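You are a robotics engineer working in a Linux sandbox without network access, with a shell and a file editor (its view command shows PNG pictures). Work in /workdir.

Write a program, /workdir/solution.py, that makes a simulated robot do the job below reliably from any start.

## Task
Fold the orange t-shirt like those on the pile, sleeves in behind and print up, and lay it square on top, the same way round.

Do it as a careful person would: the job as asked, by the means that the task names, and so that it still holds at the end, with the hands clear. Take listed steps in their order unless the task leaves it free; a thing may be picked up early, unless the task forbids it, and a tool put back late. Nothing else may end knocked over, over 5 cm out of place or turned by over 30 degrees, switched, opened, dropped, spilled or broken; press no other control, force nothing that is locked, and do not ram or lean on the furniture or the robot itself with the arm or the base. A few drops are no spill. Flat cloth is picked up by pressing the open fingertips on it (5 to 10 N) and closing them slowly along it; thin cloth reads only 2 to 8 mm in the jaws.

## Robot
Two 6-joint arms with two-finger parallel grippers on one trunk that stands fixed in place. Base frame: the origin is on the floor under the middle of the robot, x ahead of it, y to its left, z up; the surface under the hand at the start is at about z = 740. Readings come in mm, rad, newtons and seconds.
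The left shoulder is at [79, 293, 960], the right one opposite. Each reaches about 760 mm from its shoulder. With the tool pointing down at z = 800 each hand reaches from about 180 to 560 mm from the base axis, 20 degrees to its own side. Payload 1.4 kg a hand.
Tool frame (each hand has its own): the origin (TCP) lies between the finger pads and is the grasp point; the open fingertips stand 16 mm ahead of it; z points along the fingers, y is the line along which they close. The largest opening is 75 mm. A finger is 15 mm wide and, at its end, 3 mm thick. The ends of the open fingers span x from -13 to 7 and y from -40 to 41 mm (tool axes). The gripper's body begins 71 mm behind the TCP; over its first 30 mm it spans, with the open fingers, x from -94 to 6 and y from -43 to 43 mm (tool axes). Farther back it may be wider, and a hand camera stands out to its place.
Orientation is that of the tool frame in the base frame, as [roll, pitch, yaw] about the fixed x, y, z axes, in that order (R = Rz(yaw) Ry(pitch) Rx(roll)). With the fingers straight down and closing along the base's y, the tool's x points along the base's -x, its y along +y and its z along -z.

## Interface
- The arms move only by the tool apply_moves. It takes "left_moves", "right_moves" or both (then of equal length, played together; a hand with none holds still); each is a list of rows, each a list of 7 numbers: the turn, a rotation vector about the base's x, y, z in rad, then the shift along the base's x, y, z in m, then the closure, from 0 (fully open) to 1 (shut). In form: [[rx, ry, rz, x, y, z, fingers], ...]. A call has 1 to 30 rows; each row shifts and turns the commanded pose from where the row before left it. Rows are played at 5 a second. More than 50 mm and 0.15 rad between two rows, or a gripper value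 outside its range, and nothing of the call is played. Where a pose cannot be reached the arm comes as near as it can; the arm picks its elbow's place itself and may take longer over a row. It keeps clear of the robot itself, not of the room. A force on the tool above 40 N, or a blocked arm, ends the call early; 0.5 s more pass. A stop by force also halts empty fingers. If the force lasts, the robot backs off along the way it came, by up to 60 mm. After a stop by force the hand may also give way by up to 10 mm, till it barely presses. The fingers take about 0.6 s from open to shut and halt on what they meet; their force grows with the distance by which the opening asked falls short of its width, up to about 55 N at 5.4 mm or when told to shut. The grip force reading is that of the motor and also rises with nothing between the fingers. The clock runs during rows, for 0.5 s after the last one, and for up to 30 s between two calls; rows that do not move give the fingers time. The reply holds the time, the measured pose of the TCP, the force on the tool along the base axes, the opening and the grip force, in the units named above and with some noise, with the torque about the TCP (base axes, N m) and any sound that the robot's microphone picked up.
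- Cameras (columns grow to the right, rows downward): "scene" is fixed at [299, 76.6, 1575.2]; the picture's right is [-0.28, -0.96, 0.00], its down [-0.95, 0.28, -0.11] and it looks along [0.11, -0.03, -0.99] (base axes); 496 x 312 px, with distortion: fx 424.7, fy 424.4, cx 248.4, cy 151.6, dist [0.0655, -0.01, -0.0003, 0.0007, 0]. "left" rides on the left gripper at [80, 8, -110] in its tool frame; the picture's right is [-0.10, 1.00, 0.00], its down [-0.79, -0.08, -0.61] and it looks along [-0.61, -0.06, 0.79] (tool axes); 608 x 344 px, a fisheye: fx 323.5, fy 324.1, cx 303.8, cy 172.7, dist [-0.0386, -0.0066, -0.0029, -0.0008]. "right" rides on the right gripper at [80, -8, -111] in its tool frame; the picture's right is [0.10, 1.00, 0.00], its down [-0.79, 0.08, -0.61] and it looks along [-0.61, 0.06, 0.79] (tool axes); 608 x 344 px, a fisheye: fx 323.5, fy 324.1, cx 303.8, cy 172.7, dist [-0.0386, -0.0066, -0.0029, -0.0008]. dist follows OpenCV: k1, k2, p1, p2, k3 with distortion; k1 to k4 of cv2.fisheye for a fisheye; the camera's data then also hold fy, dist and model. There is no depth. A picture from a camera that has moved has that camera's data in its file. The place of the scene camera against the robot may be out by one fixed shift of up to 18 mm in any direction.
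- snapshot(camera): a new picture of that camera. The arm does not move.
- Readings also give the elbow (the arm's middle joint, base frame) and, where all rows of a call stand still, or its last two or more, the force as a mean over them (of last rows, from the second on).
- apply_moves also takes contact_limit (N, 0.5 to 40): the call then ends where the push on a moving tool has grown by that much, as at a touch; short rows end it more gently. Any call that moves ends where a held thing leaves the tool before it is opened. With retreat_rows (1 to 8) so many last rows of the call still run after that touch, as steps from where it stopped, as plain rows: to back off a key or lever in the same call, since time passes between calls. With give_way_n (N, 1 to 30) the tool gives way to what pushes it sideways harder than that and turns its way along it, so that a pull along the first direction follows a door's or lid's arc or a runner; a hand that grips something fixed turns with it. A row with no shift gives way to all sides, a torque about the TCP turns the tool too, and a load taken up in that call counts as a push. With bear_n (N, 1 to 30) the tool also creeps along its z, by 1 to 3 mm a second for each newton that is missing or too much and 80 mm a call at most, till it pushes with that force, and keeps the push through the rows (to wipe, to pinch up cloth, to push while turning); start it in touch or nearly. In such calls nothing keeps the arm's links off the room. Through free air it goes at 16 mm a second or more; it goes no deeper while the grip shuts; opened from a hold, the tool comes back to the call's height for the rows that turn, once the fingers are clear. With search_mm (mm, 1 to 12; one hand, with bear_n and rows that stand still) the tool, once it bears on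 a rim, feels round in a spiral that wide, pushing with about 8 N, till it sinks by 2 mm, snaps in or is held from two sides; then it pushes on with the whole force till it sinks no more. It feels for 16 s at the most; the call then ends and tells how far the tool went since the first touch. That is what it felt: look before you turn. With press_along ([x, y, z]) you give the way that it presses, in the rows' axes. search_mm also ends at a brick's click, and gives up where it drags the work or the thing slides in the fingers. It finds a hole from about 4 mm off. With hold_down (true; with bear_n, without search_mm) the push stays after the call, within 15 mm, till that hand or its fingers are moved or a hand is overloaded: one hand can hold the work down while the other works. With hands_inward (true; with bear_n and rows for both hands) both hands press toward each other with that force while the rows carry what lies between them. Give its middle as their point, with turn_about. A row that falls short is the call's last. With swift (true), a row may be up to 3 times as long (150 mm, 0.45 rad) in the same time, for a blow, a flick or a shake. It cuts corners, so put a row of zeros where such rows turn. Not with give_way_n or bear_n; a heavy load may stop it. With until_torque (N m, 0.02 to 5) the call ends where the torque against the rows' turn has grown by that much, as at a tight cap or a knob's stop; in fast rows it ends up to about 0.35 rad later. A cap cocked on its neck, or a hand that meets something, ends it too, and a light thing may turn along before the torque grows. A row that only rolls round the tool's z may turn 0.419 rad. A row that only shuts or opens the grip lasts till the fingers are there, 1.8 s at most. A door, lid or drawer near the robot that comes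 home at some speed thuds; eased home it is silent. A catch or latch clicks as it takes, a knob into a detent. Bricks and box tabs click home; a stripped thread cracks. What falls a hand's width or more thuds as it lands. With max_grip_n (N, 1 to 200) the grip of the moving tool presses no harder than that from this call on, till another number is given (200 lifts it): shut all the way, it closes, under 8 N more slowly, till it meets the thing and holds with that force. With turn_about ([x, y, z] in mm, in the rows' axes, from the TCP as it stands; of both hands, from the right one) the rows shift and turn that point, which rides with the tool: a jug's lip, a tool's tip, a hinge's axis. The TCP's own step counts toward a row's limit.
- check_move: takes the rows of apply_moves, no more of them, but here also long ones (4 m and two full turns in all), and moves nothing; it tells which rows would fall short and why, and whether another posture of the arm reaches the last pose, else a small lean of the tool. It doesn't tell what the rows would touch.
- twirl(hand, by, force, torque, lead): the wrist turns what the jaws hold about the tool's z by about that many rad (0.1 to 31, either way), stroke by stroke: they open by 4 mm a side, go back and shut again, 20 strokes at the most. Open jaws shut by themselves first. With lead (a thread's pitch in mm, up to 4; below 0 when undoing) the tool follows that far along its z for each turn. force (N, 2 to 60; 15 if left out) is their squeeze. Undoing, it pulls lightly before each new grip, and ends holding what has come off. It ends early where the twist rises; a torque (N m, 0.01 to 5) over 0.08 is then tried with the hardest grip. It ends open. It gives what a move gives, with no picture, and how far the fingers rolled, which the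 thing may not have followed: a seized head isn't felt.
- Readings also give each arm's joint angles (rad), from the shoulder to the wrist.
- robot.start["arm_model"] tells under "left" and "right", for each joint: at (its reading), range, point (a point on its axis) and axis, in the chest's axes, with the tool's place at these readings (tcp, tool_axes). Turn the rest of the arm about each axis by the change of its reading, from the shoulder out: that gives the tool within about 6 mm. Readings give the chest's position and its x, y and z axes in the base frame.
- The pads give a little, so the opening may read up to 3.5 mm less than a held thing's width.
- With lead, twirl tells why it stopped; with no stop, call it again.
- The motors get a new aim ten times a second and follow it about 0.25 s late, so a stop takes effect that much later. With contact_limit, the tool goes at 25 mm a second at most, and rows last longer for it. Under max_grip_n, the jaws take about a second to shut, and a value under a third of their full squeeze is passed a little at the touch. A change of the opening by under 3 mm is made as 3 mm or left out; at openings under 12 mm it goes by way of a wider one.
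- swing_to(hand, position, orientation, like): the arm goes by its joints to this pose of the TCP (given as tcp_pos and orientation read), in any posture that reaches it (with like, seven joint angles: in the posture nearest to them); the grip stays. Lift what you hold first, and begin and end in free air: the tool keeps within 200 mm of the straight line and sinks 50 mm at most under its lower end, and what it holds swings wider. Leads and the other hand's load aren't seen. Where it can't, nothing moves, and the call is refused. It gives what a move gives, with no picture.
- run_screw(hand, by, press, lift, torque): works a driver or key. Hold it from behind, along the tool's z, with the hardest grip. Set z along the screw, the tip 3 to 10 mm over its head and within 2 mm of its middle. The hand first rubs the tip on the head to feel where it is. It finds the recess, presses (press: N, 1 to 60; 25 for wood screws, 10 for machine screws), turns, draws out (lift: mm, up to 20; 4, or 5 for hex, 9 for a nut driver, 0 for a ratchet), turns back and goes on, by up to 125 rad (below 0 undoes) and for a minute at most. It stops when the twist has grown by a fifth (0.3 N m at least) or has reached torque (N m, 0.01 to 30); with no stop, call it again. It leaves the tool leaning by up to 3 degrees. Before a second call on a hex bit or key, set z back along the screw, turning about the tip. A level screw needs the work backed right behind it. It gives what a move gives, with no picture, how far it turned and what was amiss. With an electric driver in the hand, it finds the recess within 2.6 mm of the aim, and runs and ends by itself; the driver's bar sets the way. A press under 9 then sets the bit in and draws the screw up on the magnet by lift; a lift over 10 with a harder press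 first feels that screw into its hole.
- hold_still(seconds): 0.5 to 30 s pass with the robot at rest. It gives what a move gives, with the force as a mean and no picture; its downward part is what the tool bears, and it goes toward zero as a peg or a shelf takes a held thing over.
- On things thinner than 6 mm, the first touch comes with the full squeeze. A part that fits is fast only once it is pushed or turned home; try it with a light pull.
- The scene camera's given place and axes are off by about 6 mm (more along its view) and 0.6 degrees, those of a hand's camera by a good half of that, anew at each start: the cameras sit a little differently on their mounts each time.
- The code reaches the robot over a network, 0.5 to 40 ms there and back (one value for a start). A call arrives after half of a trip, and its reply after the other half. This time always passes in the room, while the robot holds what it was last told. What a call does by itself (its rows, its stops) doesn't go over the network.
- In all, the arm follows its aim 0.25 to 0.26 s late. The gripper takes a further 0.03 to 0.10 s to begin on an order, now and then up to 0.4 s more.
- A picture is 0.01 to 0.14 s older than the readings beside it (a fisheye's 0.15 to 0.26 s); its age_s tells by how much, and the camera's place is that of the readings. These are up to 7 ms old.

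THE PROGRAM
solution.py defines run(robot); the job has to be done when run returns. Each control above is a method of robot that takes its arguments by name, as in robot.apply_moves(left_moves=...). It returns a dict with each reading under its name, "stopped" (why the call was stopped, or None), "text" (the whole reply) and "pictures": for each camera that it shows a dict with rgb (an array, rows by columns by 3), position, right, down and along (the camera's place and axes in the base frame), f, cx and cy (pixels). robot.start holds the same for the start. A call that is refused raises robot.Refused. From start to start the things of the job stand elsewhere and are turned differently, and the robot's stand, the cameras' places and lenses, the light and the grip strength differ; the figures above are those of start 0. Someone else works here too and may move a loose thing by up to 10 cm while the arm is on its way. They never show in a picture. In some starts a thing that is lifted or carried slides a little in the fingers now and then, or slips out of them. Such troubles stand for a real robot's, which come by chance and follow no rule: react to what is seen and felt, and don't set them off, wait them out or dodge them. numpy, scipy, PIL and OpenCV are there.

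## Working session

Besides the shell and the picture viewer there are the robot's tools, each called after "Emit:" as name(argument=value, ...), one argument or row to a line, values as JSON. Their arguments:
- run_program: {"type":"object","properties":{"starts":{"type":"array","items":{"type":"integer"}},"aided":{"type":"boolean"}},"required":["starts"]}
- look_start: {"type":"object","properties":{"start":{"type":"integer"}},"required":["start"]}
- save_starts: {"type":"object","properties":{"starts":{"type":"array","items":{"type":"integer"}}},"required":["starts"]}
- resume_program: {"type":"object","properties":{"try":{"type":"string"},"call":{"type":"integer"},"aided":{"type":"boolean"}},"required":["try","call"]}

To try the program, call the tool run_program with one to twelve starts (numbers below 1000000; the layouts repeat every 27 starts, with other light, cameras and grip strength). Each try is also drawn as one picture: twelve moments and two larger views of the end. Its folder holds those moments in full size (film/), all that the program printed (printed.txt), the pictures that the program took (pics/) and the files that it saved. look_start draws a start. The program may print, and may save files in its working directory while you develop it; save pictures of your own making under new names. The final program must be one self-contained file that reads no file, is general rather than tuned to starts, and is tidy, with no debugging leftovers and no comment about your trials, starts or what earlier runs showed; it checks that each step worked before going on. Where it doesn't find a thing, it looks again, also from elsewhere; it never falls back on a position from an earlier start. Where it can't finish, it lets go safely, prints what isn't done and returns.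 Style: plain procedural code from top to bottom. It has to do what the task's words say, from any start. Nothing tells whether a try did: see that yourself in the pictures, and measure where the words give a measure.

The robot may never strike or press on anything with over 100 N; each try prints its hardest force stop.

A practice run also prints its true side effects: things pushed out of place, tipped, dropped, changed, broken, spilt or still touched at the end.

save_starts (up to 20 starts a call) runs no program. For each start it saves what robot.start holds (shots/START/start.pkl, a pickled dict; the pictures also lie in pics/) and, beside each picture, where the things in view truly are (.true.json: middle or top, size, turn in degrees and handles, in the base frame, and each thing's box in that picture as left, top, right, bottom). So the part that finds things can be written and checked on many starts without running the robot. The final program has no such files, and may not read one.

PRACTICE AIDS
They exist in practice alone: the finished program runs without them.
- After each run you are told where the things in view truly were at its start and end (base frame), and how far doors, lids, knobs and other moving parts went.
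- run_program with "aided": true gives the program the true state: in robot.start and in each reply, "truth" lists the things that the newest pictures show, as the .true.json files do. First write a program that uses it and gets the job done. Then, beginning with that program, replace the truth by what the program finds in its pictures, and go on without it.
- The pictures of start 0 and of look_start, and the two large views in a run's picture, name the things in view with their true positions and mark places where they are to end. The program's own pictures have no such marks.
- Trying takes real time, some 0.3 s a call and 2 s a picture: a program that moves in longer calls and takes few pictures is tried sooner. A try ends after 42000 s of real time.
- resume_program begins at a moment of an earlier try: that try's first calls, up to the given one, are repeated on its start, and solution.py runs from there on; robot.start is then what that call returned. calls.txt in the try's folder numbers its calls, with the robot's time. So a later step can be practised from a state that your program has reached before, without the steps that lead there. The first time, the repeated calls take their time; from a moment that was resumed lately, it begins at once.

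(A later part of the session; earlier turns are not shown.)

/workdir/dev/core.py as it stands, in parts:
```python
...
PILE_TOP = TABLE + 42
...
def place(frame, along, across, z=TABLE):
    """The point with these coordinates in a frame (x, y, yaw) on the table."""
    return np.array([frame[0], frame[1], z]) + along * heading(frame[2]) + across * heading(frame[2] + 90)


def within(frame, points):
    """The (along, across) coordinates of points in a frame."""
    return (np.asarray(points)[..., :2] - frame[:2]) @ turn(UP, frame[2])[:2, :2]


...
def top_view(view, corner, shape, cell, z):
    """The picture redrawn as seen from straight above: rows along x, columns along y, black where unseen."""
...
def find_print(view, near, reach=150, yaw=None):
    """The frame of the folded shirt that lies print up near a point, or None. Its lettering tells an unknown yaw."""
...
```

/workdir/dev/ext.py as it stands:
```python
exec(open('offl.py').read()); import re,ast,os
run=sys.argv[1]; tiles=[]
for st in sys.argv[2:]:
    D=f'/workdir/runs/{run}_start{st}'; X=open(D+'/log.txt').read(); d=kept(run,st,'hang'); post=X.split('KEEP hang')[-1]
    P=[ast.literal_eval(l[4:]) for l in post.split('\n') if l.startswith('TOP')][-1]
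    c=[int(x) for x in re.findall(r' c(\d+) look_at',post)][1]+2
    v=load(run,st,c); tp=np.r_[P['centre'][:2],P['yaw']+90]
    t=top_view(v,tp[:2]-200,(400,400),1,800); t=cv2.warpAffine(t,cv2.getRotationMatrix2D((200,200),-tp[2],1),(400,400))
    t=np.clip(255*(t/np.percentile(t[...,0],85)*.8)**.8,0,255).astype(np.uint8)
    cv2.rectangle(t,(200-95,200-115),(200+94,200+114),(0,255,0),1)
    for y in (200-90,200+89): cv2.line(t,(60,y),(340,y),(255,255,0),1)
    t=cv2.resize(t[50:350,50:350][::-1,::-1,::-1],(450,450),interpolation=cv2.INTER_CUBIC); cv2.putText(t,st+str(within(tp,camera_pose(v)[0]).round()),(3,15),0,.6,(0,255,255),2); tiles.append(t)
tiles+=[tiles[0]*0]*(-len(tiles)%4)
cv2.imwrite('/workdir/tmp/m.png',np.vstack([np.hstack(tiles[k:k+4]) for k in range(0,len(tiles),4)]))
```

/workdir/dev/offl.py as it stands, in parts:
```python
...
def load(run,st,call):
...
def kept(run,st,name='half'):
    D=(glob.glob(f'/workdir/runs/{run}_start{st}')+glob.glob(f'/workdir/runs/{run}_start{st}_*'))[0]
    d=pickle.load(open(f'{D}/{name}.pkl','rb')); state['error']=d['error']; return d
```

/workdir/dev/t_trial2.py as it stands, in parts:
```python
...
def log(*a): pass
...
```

```bash
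cd /workdir/dev; cat > tds.py <<'EOF'
import sys,re,glob,cv2,numpy as np
run=sys.argv[1]; rows=[]
for st in sys.argv[2:]:
    D=f'/workdir/runs/{run}_start{st}'; post=open(D+'/log.txt').read().split('STEP laying')[1]
    first=post.split(' creep')[0]; c=int(re.findall(r' c(\d+) touch_down',first)[-1])
    c2=int(re.findall(r' c(\d+) creep',post.split('held')[0])[-1])
    calls=[int(l.split()[0]) for l in open(D+'/calls.txt') if 'snapshot' in l]; pics=[p for p in sorted(glob.glob(D+'/pics/*.png')) if '/000_' not in p]; calls=calls[len(calls)-len(pics):]
    T=[]
    for k,x0 in (c+1,110),(c2+1,110),(c+2,260),(c2+2,260):
        im=cv2.imread(pics[calls.index(k)])[20:250,x0:x0+230].astype(float); im=np.clip(255*(im/np.percentile(im,95))**.6,0,255).astype(np.uint8); cv2.putText(im,st,(3,15),0,.5,(0,255,255),1); T.append(im)
    rows.append(np.hstack(T))
cv2.imwrite('/workdir/tmp/m.png',np.vstack([np.hstack(rows[k:k+2]) for k in range(0,len(rows),2)]))
EOF
python3 tds.py 050 461 462 463 464 465 467 468 471 490 492 494 634
```

```text
(no output)
```

View /workdir/tmp/m.png

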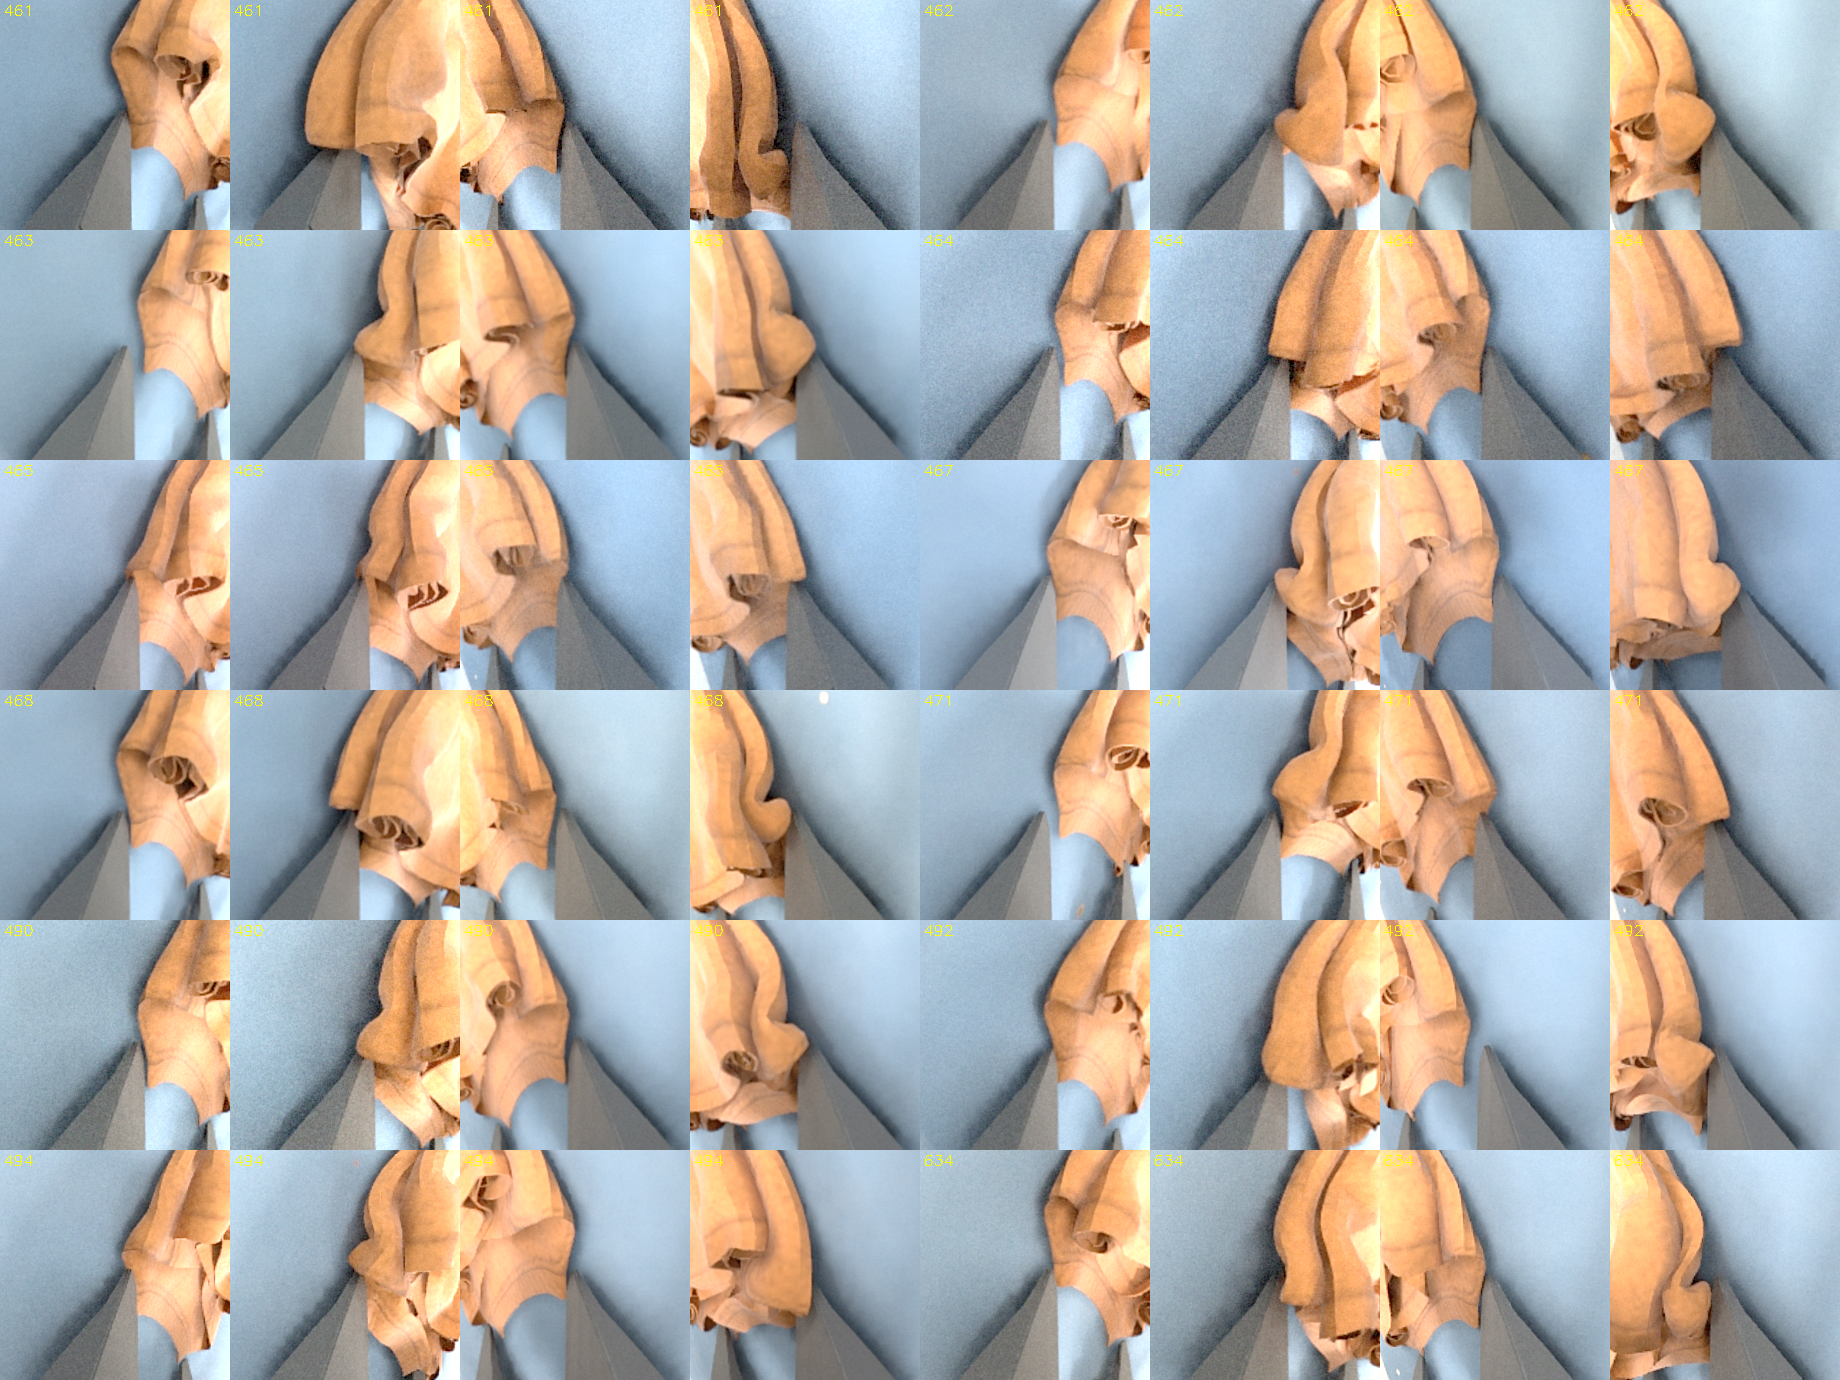

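```bash
cd /workdir/dev; cat > lift.py <<'EOF'
import sys,re,glob,cv2,numpy as np
rows=[]
for D in sorted(sum([glob.glob(f'/workdir/runs/{r}_start*') for r in sys.argv[1:]],[])):
    X=open(D+'/log.txt').read(); st=D[-3:]
    if 'STEP laying' not in X or '\npinch' not in X: continue
    post=X.split('STEP laying')[1].split('\npinch')[1]
    c=int(re.findall(r' c(\d+) lay_on_pile',post)[0])
    calls=[int(l.split()[0]) for l in open(D+'/calls.txt') if 'snapshot' in l]; pics=[p for p in sorted(glob.glob(D+'/pics/*.png')) if '/000_' not in p]; calls=calls[len(calls)-len(pics):]
    if c+2 not in calls: continue
    ops=re.findall(r'held \w+ \[.*?\] (\S+)',X.split('STEP laying')[1].split('\npinch')[0])[-2:]
    T=[]
    for k,o in zip((c+2,c+3),ops):
        im=cv2.imread(pics[calls.index(k)])[0:300,130:480].astype(float); im=np.clip(255*(im/np.percentile(im,97))**.7,0,255).astype(np.uint8); im=cv2.resize(im,(233,200),interpolation=cv2.INTER_AREA); cv2.putText(im,st+' '+o,(3,195),0,.5,(0,255,255),1); T.append(im)
    rows.append(np.hstack(T))
rows+=[rows[0]*0]*(-len(rows)%4)
cv2.imwrite('/workdir/tmp/m.png',np.vstack([np.hstack(rows[k:k+4]) for k in range(0,len(rows),4)]))
EOF
python3 lift.py 049 050
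```

```text
(no output)
```

View /workdir/tmp/m.png

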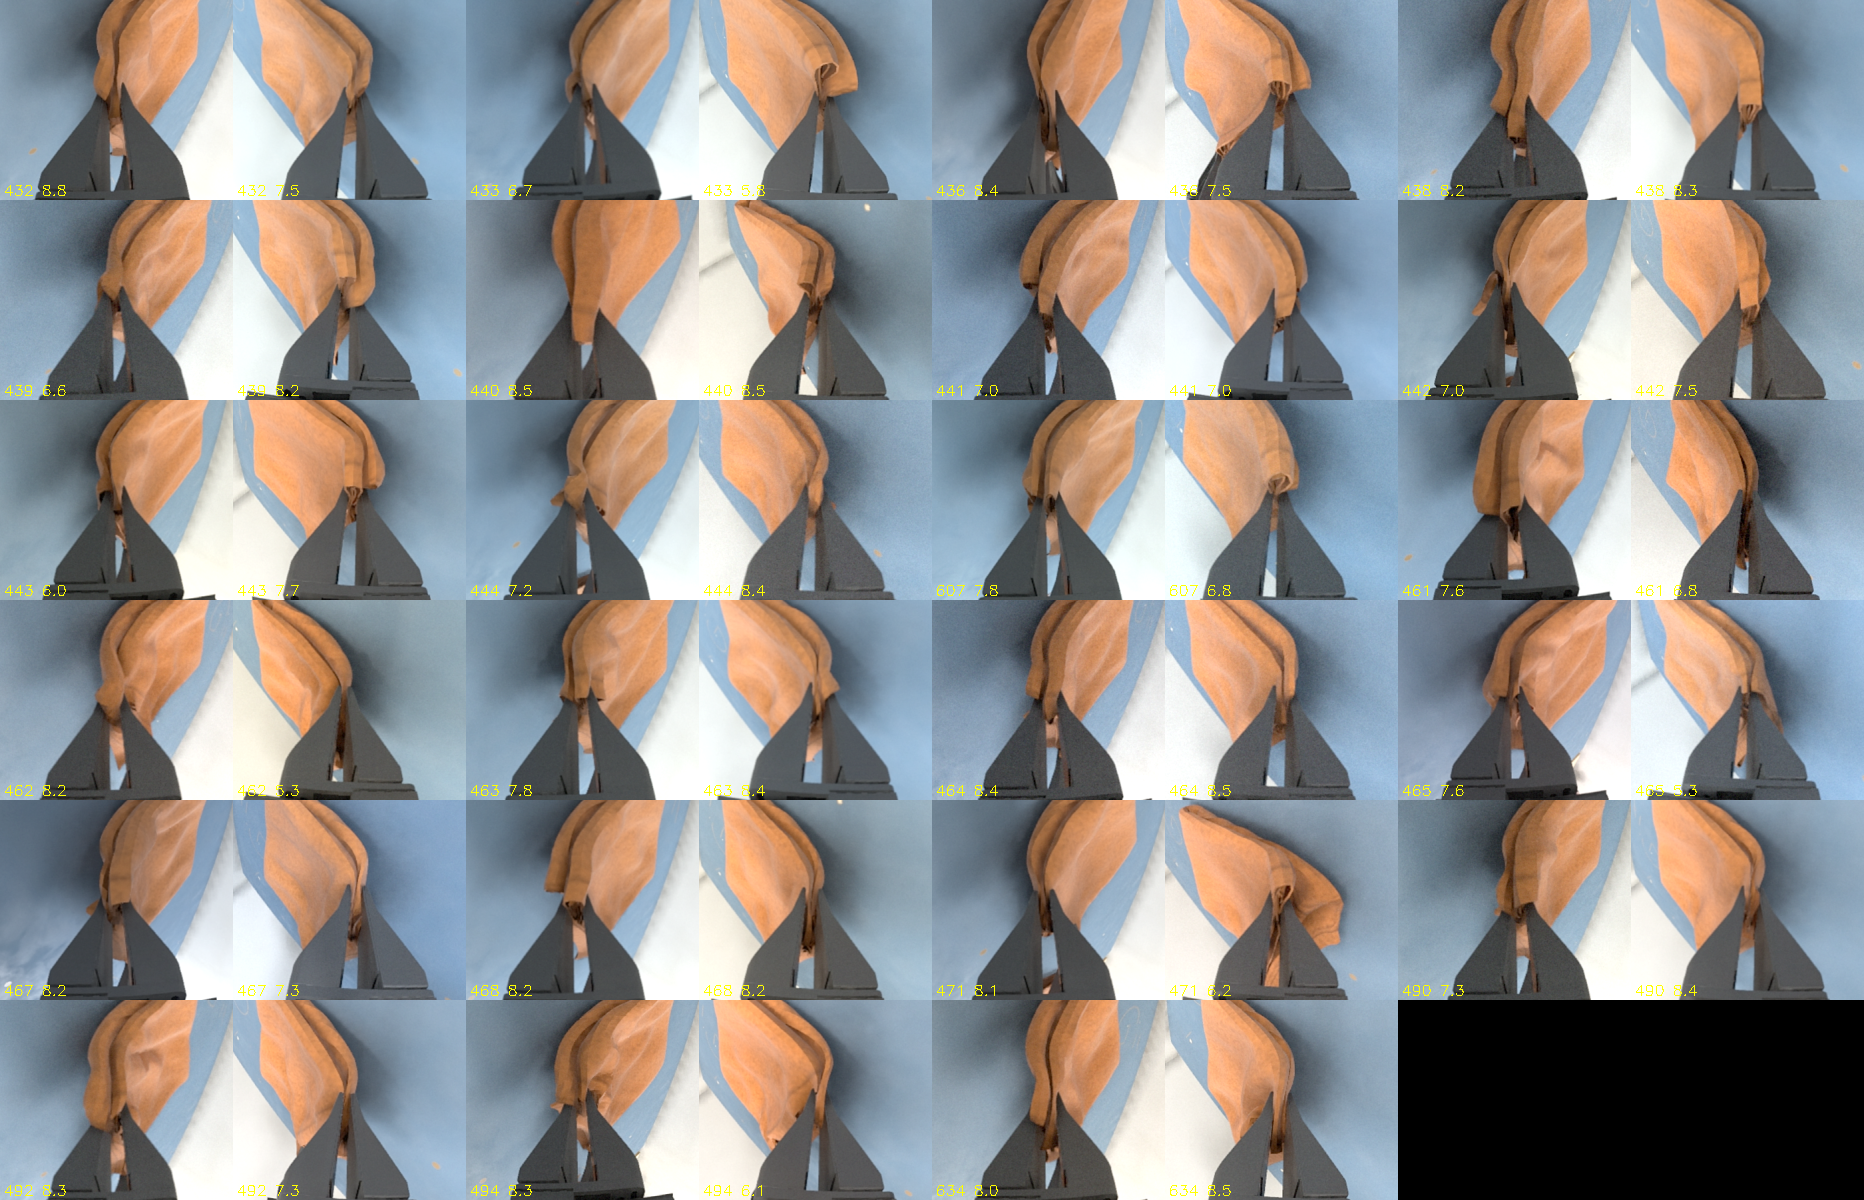

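```bash
cd /workdir/dev; python3 layq.py 050 461 462 463 464 465 467 468 490 492 494 634; python3 smo.py 050 461 462 463 464 465 467 468 490 492 494 634 | grep -E "yaw|SHIRT" | sed -E 's/hem .*top/top/'; python3 ext.py 050 461 462 463 464 465 467 468 490 492 494 634
```

```text
461 2 0 yaw 38 top [4, 8] [4, 8] [4. 9.] -0.5 hang low [-23, -89] z849 | fold 28,35 far 221,231 neck [235, 7] hem [214, 216] sides [-96, -78, 95, 109] top 816
      trial [209. 194.] [[-4, 101], [-1, -89], [130, -87], [150, 98]] neck [110, 2] pinch ['135.  52.', '116. -84.']
462 3 0 yaw 31 top [5, 1] [5, 1] [5. 2.] -0.4 hang low [-21, -81] z841 | fold 5,16 far 214,226 neck [227, 22] hem [178, 170] sides [-86, -67, 81, 106] top 818
      trial [233. 171.] [[-6, -82], [-4, 84], [137, -93], [153, 92]] neck [128, 8] pinch ['146.  63.', '132. -76.']
463 4 0 yaw -4 top [4, -1] [4, -1] [4. 1.] -1.0 hang low [-7, 93] z830 | fold 21,23 far 210,223 neck [220, -2] hem [209, 204] sides [-103, -88, 87, 106] top 815
      trial [222. 197.] [[1, -94], [6, 95], [156, -93], [165, 98]] neck [130, -4] pinch ['153.  71.', '142. -68.']
464 5 0 yaw -3 top [4, -2] [4, -2] [3. 1.] -1.4 hang low [13, 91] z834 | fold 13,13 far 214,216 neck [207, 0] hem [203, 208] sides [-97, -89, 87, 92] top 817
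      trial [214. 189.] [[-8, -93], [-6, 96], [150, -98], [154, 93]] neck [122, -2] pinch ['147.  66.', '140. -76.']
465 6 0 yaw -4 top [12, 6] [12, 6] [12.  8.] -0.7 hang low [-7, -112] z845 | fold 20,23 far 214,217 neck [207, -10] hem [213, 209] sides [-97, -96, 93, 93] top 816
      trial [225. 192.] [[0, -97], [2, 93], [165, 100], [177, -88]] neck [169, 10] pinch ['163.  64.', '158. -69.']
467 8 0 yaw -5 top [1, -5] [1, -5] [ 1. -3.] -1.1 hang low [-16, -108] z856 | fold 17,19 far 200,216 neck [222, 2] hem [196, 197] sides [-105, -96, 85, 103] top 816
      trial [232. 193.] [[1, -100], [5, 90], [144, -99], [152, 96]] neck [117, -4] pinch ['140.  63.', '136. -77.']
468 9 0 yaw 3 top [8, -4] [8, -4] [ 7. -2.] -1.2 hang low [-17, -106] z837 | fold 10,12 far 204,214 neck [205, 10] hem [206, 215] sides [-104, -96, 97, 104] top 816
      trial [180. 200.] [[-3, 97], [-2, -104], [143, -110], [162, 96]] neck [128, 2] pinch ['146.  69.', '135. -79.']
490 4 0 yaw -2 top [-2, -3] [-2, -3] [-3.  0.] -1.8 hang low [-23, -106] z843 | fold 15,21 far 206,210 neck [224, -17] hem [207, 195] sides [-103, -102, 86, 93] top 819
      trial [226. 192.] [[-7, -97], [-2, 92], [146, -106], [154, 95]] neck [123, -16] pinch ['147.  55.', '142. -82.']
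492 6 0 yaw 0 top [7, 0] [7, 0] [ 7. -0.] -0.0 hang low [-36, 82] z845 | fold 25,35 far 231,239 neck [240, 18] hem [206, 202] sides [-87, -73, 101, 113] top 816
      trial [194. 196.] [[4, 95], [26, -94], [157, 108], [175, -77]] neck [139, 13] pinch ['159.  66.', '165. -68.']
494 8 0 yaw -9 top [13, -7] [13, -7] [13. -5.] -1.1 hang low [-9, -108] z855 | fold 27,43 far 231,246 neck [245, 7] hem [204, 182] sides [-113, -87, 76, 90] top 815
      trial [234. 187.] [[7, 88], [8, -98], [167, -97], [169, 85]] neck [146, -7] pinch ['161.  64.', '151. -65.']
634 13 0 yaw -5 top [11, -5] [11, -5] [11. -3.] -1.0 hang low [-21, -93] z833 | fold 13,16 far 212,215 neck [210, 4] hem [211, 200] sides [-94, -93, 88, 94] top 815
      trial [208. 198.] [[-4, 95], [-3, -94], [136, -105], [139, 89]] neck [117, -4] pinch ['129.  63.', '125. -68.']
461 yaw 37.0
     SHIRT [[0, 85], [11, -105], [144, -90], [152, 95]] neck [133, -5] top 859.0
     SHIRT [[10, 92], [16, -98], [206, 100], [217, -81]] neck [210, -1] top 822.0
     SHIRT [[23, 86], [32, -104], [216, 102], [228, -85]] neck [230, 0] top 816.0
462 yaw 31.0
     SHIRT [[-7, 80], [2, -87], [150, -84], [158, 99]] neck [145, 15] top 852.0
     SHIRT [[-9, 79], [1, -86], [198, 99], [206, -69]] neck [206, 19] top 818.0
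     SHIRT [[-1, 78], [11, -88], [209, 105], [222, -67]] neck [222, 22] top 818.0
463 yaw -5.0
     SHIRT [[15, -103], [17, 87], [165, -90], [171, 104]] neck [150, 2] top 838.0
     SHIRT [[13, -103], [16, 87], [202, 103], [218, -83]] neck [206, 1] top 825.0
     SHIRT [[17, 86], [19, -104], [204, 108], [220, -85]] neck [215, 1] top 815.0
464 yaw -4.0
     SHIRT [[-2, 92], [0, -97], [162, -93], [162, 95]] neck [129, 2] top 837.0
     SHIRT [[-4, 91], [-2, -97], [205, 91], [210, -82]] neck [182, 3] top 817.0
     SHIRT [[7, 92], [12, -97], [208, 92], [214, -84]] neck [203, 4] top 817.0
465 yaw -5.0
     SHIRT [[-8, 79], [-1, -111], [171, 88], [181, -94]] neck [131, -8] top 838.0
     SHIRT [[-7, 79], [-1, -111], [192, 85], [204, -89]] neck [155, -17] top 819.0
     SHIRT [[9, -104], [9, 85], [203, -103], [204, 88]] neck [195, -15] top 816.0
467 yaw -6.0
     SHIRT [[14, -101], [17, 89], [161, -89], [165, 102]] neck [140, 3] top 844.0
     SHIRT [[13, -101], [13, 89], [199, 104], [211, -82]] neck [206, 7] top 819.0
     SHIRT [[16, 88], [18, -102], [197, 109], [217, -89]] neck [221, 9] top 816.0
468 yaw 2.0
     SHIRT [[-1, 99], [3, -101], [152, -92], [166, 104]] neck [132, 13] top 848.0
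     SHIRT [[-2, 99], [2, -101], [196, 103], [207, -83]] neck [183, 13] top 821.0
     SHIRT [[0, 99], [6, -101], [194, 110], [208, -89]] neck [198, 16] top 816.0
490 yaw -4.0
     SHIRT [[12, -102], [12, 86], [170, -95], [172, 99]] neck [144, -9] top 837.0
     SHIRT [[11, -102], [11, 86], [203, -90], [207, 98]] neck [211, -8] top 825.0
     SHIRT [[20, -102], [21, 87], [209, 100], [211, -96]] neck [226, -10] top 819.0
492 yaw 0.0
     SHIRT [[5, 93], [24, -96], [161, 104], [181, -76]] neck [154, 10] top 846.0
     SHIRT [[9, 95], [24, -93], [210, 112], [222, -65]] neck [223, 21] top 817.0
     SHIRT [[18, 101], [28, -87], [224, 113], [232, -73]] neck [233, 18] top 816.0
494 yaw -10.0
     SHIRT [[-5, 83], [10, -106], [156, 96], [167, -89]] neck [148, 3] top 839.0
     SHIRT [[-4, 78], [20, -109], [186, 96], [219, -68]] neck [210, 17] top 822.0
     SHIRT [[12, 82], [32, -107], [216, 99], [234, -77]] neck [232, 17] top 815.0
634 yaw -6.0
     SHIRT [[-5, -93], [-5, 97], [134, 99], [137, -98]] neck [121, 4] top 851.0
     SHIRT [[-7, -93], [-5, 96], [201, -82], [201, 92]] neck [189, 7] top 817.0
     SHIRT [[3, -91], [3, 97], [203, -87], [203, 94]] neck [198, 10] top 815.0
```

View /workdir/tmp/m.png

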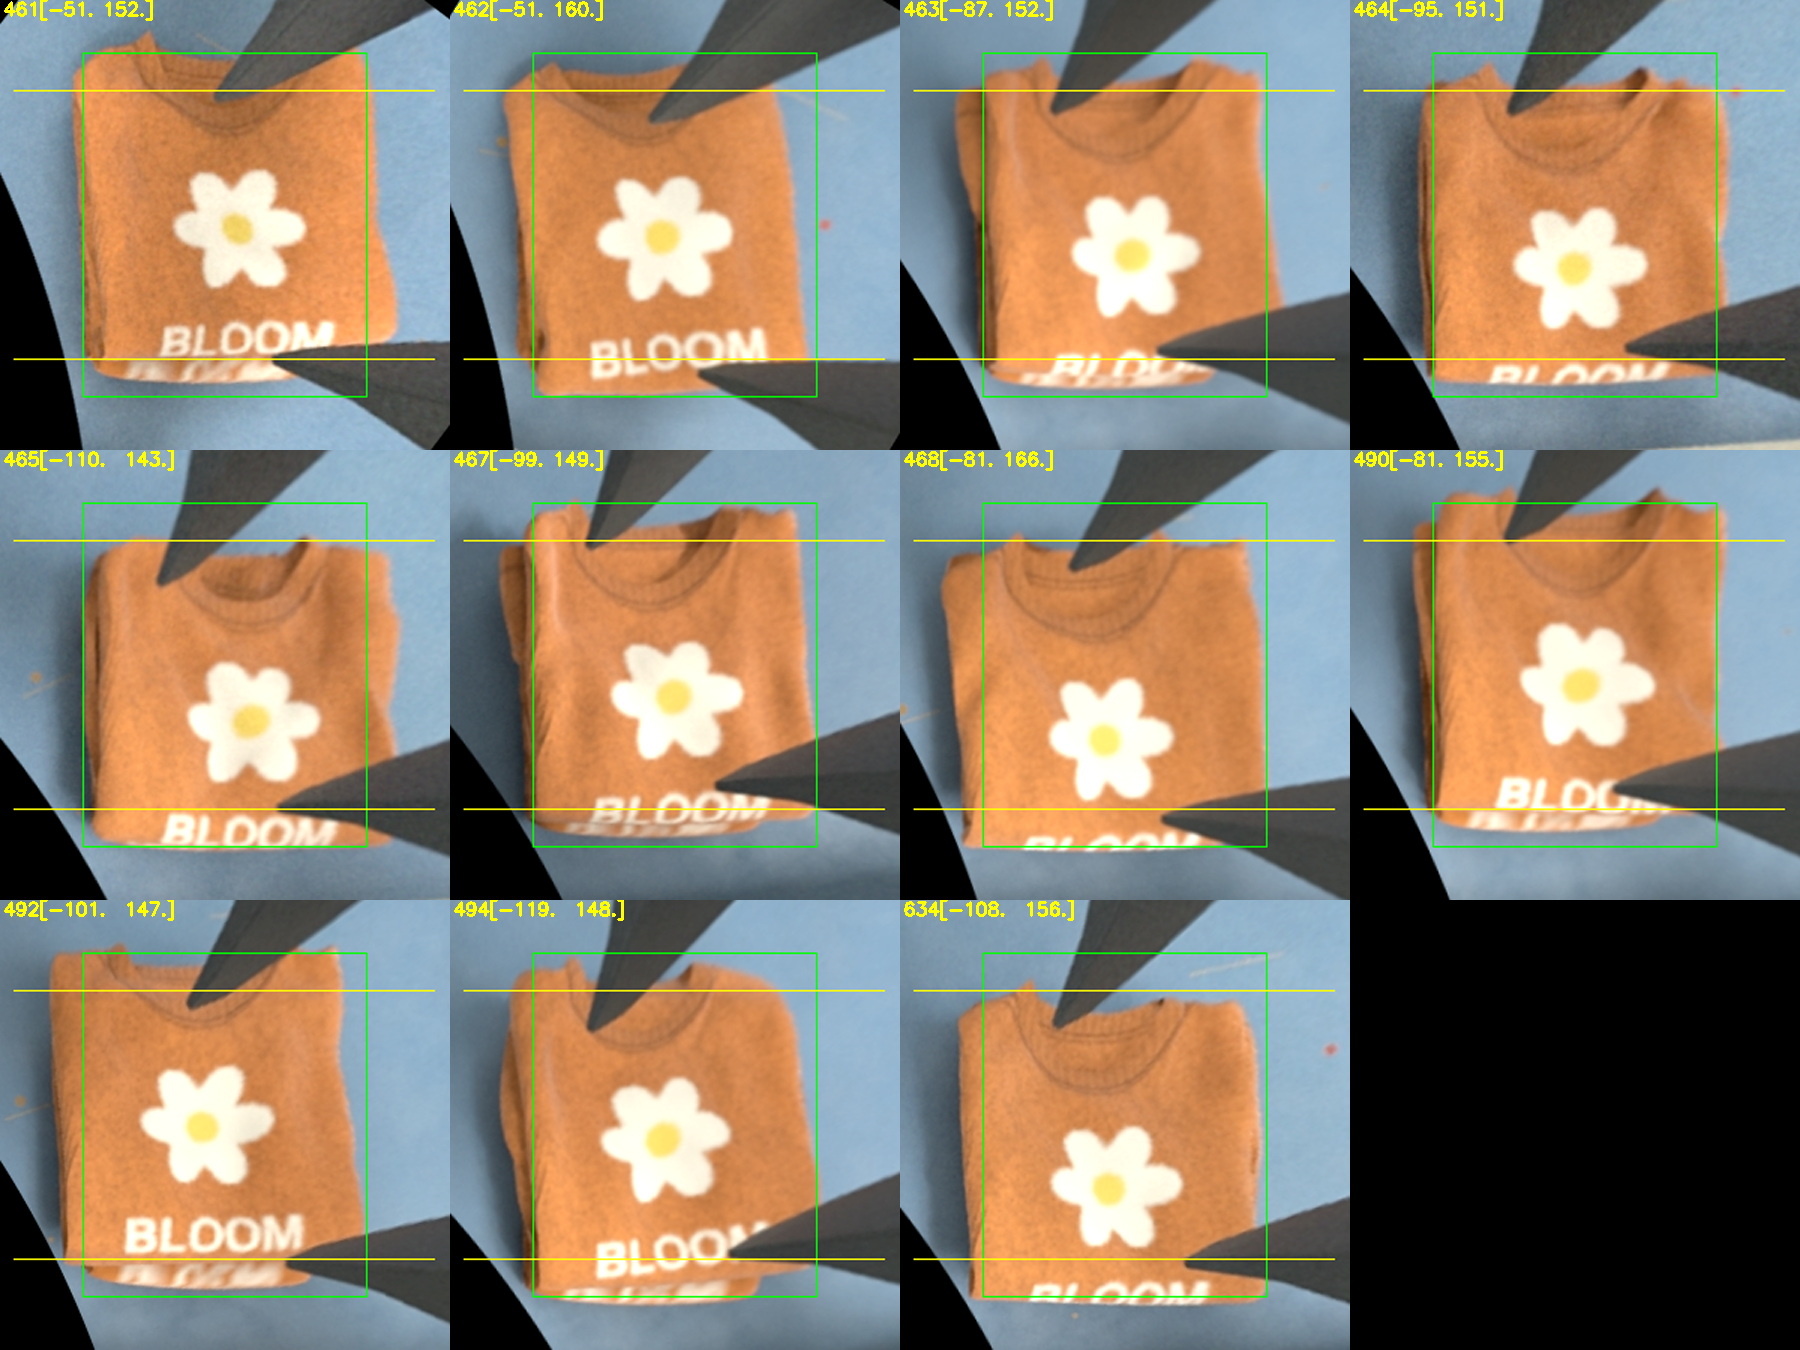

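```bash
cd /workdir/dev; cat > t_roll.py <<'EOF'
exec(open('offl.py').read()); import re,ast
def log(*a): pass
tiles=[]
for D in sorted(sum([glob.glob(f'/workdir/runs/{r}_start*') for r in sys.argv[1:]],[])):
    run,st=re.search(r'(\d+)_start(\d+)',D).groups(); X=open(D+'/log.txt').read()
    if 'KEEP hang' not in X or st in('435','471'): continue
    d=kept(run,st,'hang'); post=X.split('KEEP hang')[-1].split('STEP putting')[0]
    t=[ast.literal_eval(l[4:]) for l in post.split('\n') if l.startswith('TOP')][0]
    tp=np.r_[place(np.r_[t['centre'][:2],t['yaw']+90],-114.5,0)[:2],t['yaw']+90]
    T=[ast.literal_eval(l) for l in post.split('\n') if l.startswith('{')][1:]
    def q(f):
        c=np.sort(within(tp,np.array(f['corners']))[:,0]); o=within(tp,np.array(f['own_corners']))[:,0]
        return np.array([c[:2].mean(),c[2:].mean(),within(tp,np.array(f['neck']))[0],o[:2].mean(),o[2:].mean(),within(tp,np.array(f['centre']))[0]])
    a,b=q(T[0]),q(T[1])
    calls=[int(l.split()[0]) for l in open(D+'/calls.txt') if 'snapshot' in l and 'scene' in l]
    c1=int(re.findall(r' c(\d+) smooth_out',post)[0])+2; c0=max(c for c in calls if c<int(re.findall(r' c(\d+) clasp',X)[0]))
    v0,v1=load(run,st,c0),load(run,st,c1); pile=d['pile']
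    f0=find_print(v0,place(pile,83,0,PILE_TOP),yaw=pile[2]); f1=find_print(v1,place(pile,83,0,PILE_TOP+27),yaw=pile[2])
    fm=lambda f: None if f is None else within(tp,f).round()
    hs=[[int(x.split()[2])-782 for x in re.findall(r'\|\w \[(.*?)\]',l)] for l in post.split('\n') if ' smooth_out' in l]
    print(st,'F,far,neck,hem,sleeve,ctr',a.round(),'moved',(b-a).round(),'h',hs[4],hs[9],'flower pile',fm(f0),'shirt',fm(f1))
    for v in v0,v1: tiles.append(top_view(v,place(pile,115,0)[:2]-155,(310,310),1,800)[::-1,::-1,::-1])
tiles=tiles[-24:]; tiles+=[tiles[0]*0]*(-len(tiles)%6)
cv2.imwrite('/workdir/tmp/m.png',np.vstack([np.hstack(tiles[k:k+6]) for k in range(0,len(tiles),6)]))
EOF
python3 t_roll.py 049 050
```

```text
Traceback (most recent call last):
  File "/workdir/dev/t_roll.py", line 16, in <module>
    c1=int(re.findall(r' c(\d+) smooth_out',post)[0])+2; c0=max(c for c in calls if c<int(re.findall(r' c(\d+) clasp',X)[0]))
                                                            ~~~^^^^^^^^^^^^^^^^^^^^^^^^^^^^^^^^^^^^^^^^^^^^^^^^^^^^^^^^^^^^^^
ValueError: max() iterable argument is empty
```

View /workdir/tmp/m.png

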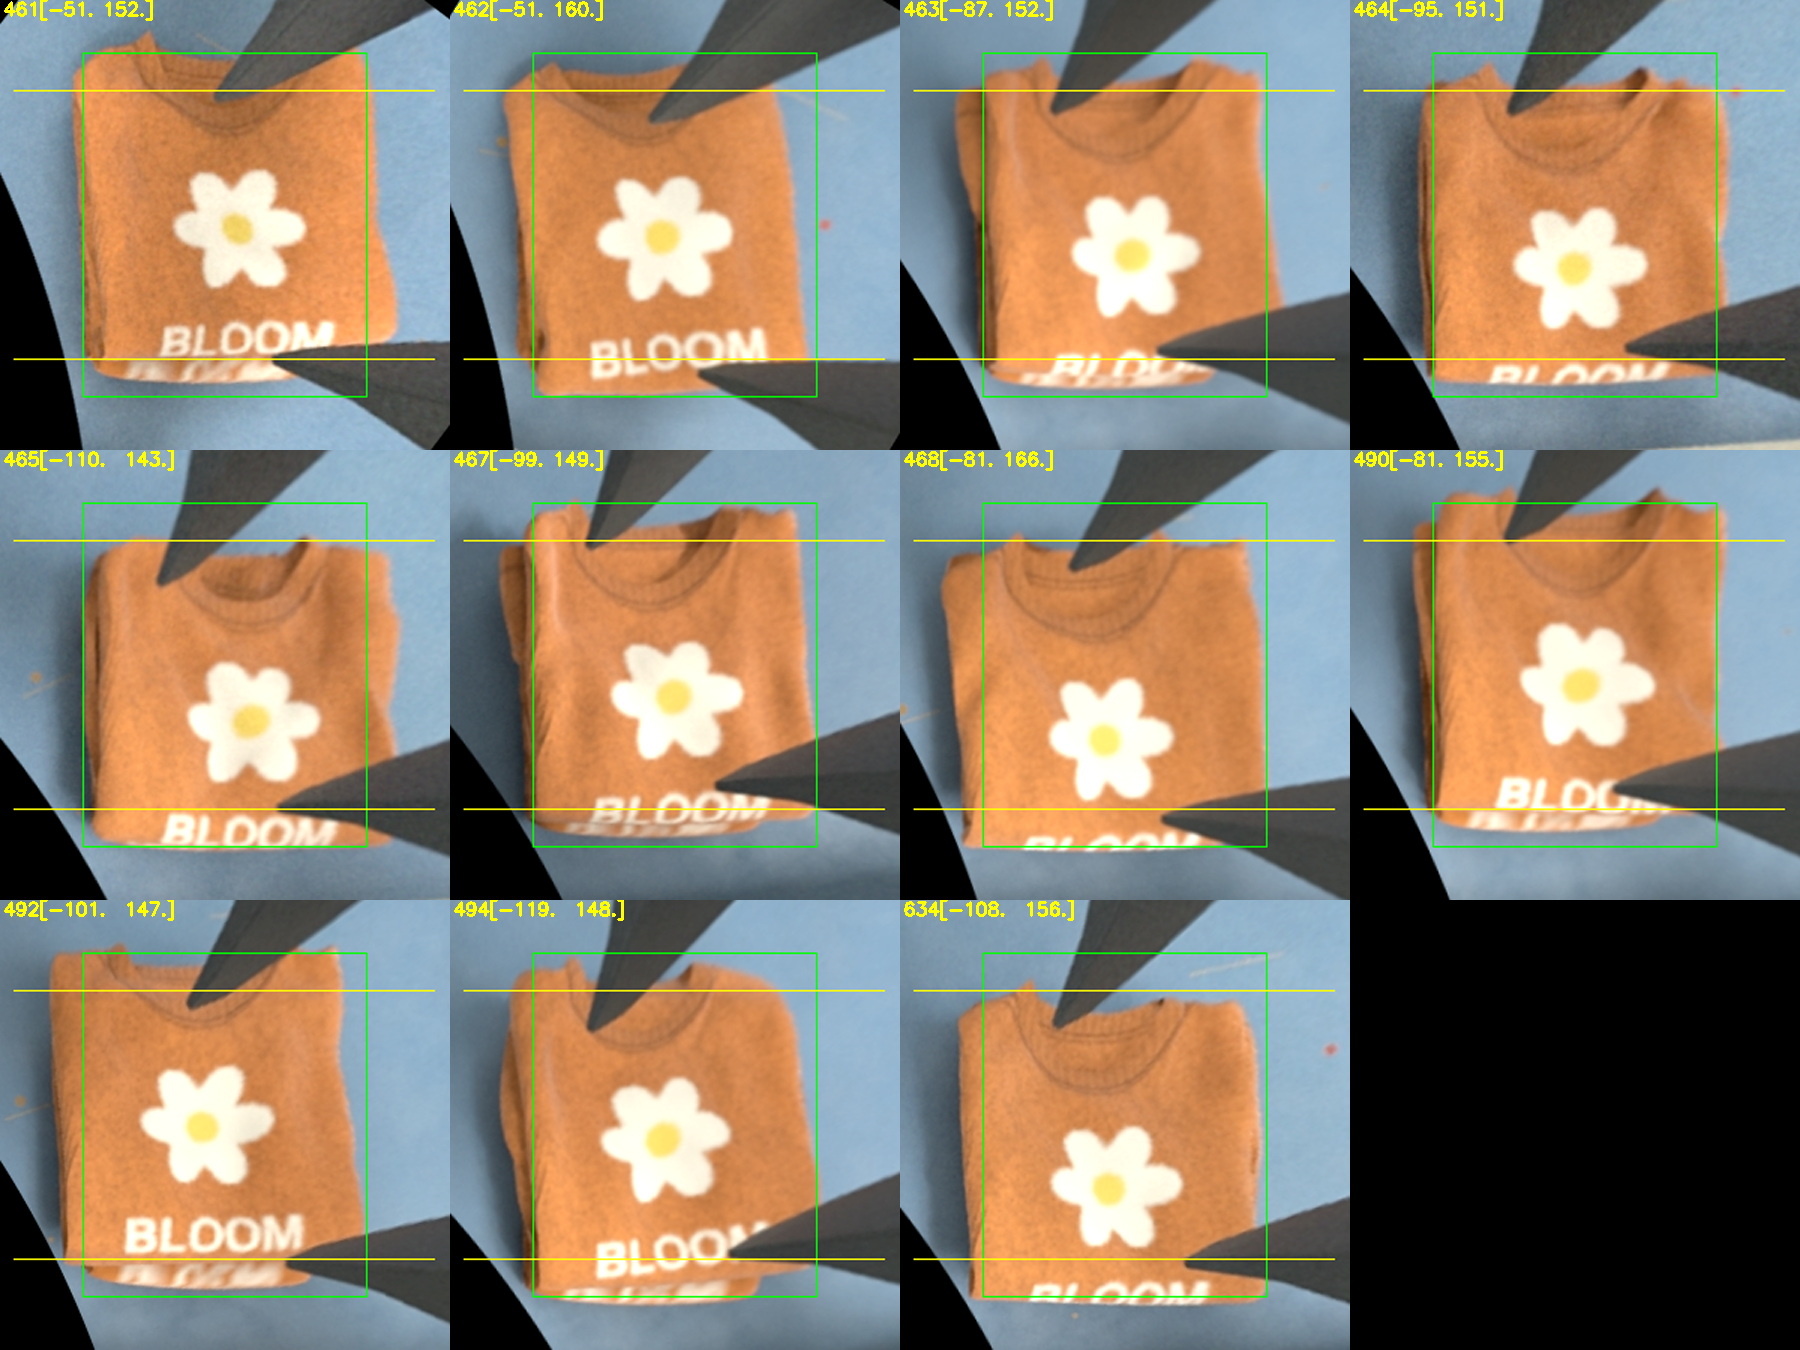

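```bash
cd /workdir/dev; python3 - <<'EOF'
s=open('t_roll.py').read()
s=s.replace("""    calls=[int(l.split()[0]) for l in open(D+'/calls.txt') if 'snapshot' in l and 'scene' in l]
""","""    calls=[int(l.split()[0]) for l in open(D+'/calls.txt') if 'snapshot' in l]; pics=[p for p in sorted(glob.glob(D+'/pics/*.png')) if '/000_' not in p]
    calls=[c for c,p in zip(calls[len(calls)-len(pics):],pics) if 'scene' in p]
""")
open('t_roll.py','w').write(s)
EOF
python3 t_roll.py 049 050
```

```text
432 F,far,neck,hem,sleeve,ctr [  7. 210. 199. 199.  93.  98.] moved [ 1. -0.  4.  1.  1.  2.] h [11, 28] [17, 14] flower pile [1. 1.] shirt [-13.  -9.]
433 F,far,neck,hem,sleeve,ctr [  8. 205. 198. 190. 105.  99.] moved [ 8.  1. 16.  3.  6.  9.] h [17, 16] [15, 13] flower pile [ 2. -1.] shirt [-10.   1.]
436 F,far,neck,hem,sleeve,ctr [ 10. 208. 201. 195. 105. 102.] moved [29. 13. 23. 12. 21. 22.] h [23, 16] [21, 14] flower pile [1. 2.] shirt [ 3. 11.]
438 F,far,neck,hem,sleeve,ctr [ 31. 230. 221. 222. 134. 121.] moved [10. -5. 13.  2.  5.  8.] h [19, 17] [19, 13] flower pile [ 4. -2.] shirt [13. 24.]
439 F,far,neck,hem,sleeve,ctr [  5. 202. 207. 190. 111. 100.] moved [13. 16. 21.  5. 12. 14.] h [18, 16] [15, 15] flower pile [-9. -2.] shirt [-13. -13.]
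440 F,far,neck,hem,sleeve,ctr [  7. 209. 198. 196. 104.  99.] moved [5. 1. 9. 5. 7. 7.] h [15, 16] [15, 13] flower pile [-1.  5.] shirt [-14.  13.]
441 F,far,neck,hem,sleeve,ctr [ 14. 223. 197. 215. 102. 104.] moved [11.  7. 23.  8.  9. 14.] h [15, 15] [13, 13] flower pile [-4.  1.] shirt [-22.   9.]
442 F,far,neck,hem,sleeve,ctr [  7. 208. 194. 203. 113. 102.] moved [ 8.  0. 10.  1.  2.  5.] h [17, 19] [14, 15] flower pile [-10.   4.] shirt [-16.  10.]
443 F,far,neck,hem,sleeve,ctr [  3. 204. 187. 192.  93.  93.] moved [11.  1. 21.  5.  7.  9.] h [21, 16] [18, 14] flower pile [-2.  1.] shirt [-22. -21.]
444 F,far,neck,hem,sleeve,ctr [  3. 190. 202. 173. 113.  93.] moved [ 6. 20. 14.  1.  6.  7.] h [16, 18] [15, 14] flower pile [ 2. -0.] shirt [-5. -4.]
607 F,far,neck,hem,sleeve,ctr [ -4. 196. 188. 189.  79.  88.] moved [ 5. -1.  4.  1.  2.  3.] h [19, 15] [14, 15] flower pile [-11.   1.] shirt [-33.   6.]
461 F,far,neck,hem,sleeve,ctr [ 14. 212. 210. 201. 118. 107.] moved [14. 11. 21. 10. 12. 16.] h [18, 17] [20, 11] flower pile [-2.  2.] shirt None
462 F,far,neck,hem,sleeve,ctr [ -3. 202. 207. 168. 119.  94.] moved [ 9. 14. 15.  1.  9.  9.] h [18, 18] [17, 16] flower pile [2. 2.] shirt None
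463 F,far,neck,hem,sleeve,ctr [ 15. 211. 207. 201. 123. 106.] moved [4. 2. 9. 2. 1. 5.] h [19, 17] [14, 13] flower pile [-3.  2.] shirt [-5. -7.]
464 F,far,neck,hem,sleeve,ctr [ -3. 208. 182. 198.  93.  91.] moved [13.  4. 21.  4.  7. 10.] h [20, 16] [14, 14] flower pile [4. 2.] shirt [-22.  -4.]
465 F,far,neck,hem,sleeve,ctr [ -4. 199. 155. 190. 101.  90.] moved [13.  5. 40. 10. 11. 13.] h [27, 17] [26, 13] flower pile [-6. -4.] shirt [-23. -21.]
467 F,far,neck,hem,sleeve,ctr [ 14. 205. 206. 193. 109. 103.] moved [ 4.  2. 15.  2.  6.  6.] h [17, 18] [14, 13] flower pile [2. 5.] shirt [ 1. -3.]
468 F,far,neck,hem,sleeve,ctr [  1. 202. 184. 200. 100.  91.] moved [ 3. -0. 14.  3.  3.  6.] h [16, 18] [14, 13] flower pile [1. 4.] shirt [-24.   5.]
490 F,far,neck,hem,sleeve,ctr [ 11. 206. 211. 202. 130. 108.] moved [ 9.  5. 15.  1.  6.  8.] h [18, 18] [15, 12] flower pile [2. 3.] shirt [ 3. -8.]
492 F,far,neck,hem,sleeve,ctr [ 17. 216. 224. 194. 140. 112.] moved [ 6. 12. 10.  4.  9.  8.] h [22, 18] [21, 13] flower pile [5. 1.] shirt None
494 F,far,neck,hem,sleeve,ctr [  8. 203. 210. 167. 118. 100.] moved [15. 22. 22. 13. 14. 18.] h [22, 18] [20, 13] flower pile [-9.  5.] shirt [-9. -0.]
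634 F,far,neck,hem,sleeve,ctr [ -5. 201. 189. 192.  90.  88.] moved [ 9.  2. 10.  3.  8.  7.] h [17, 15] [15, 14] flower pile [-1.  3.] shirt [-25.   4.]
```

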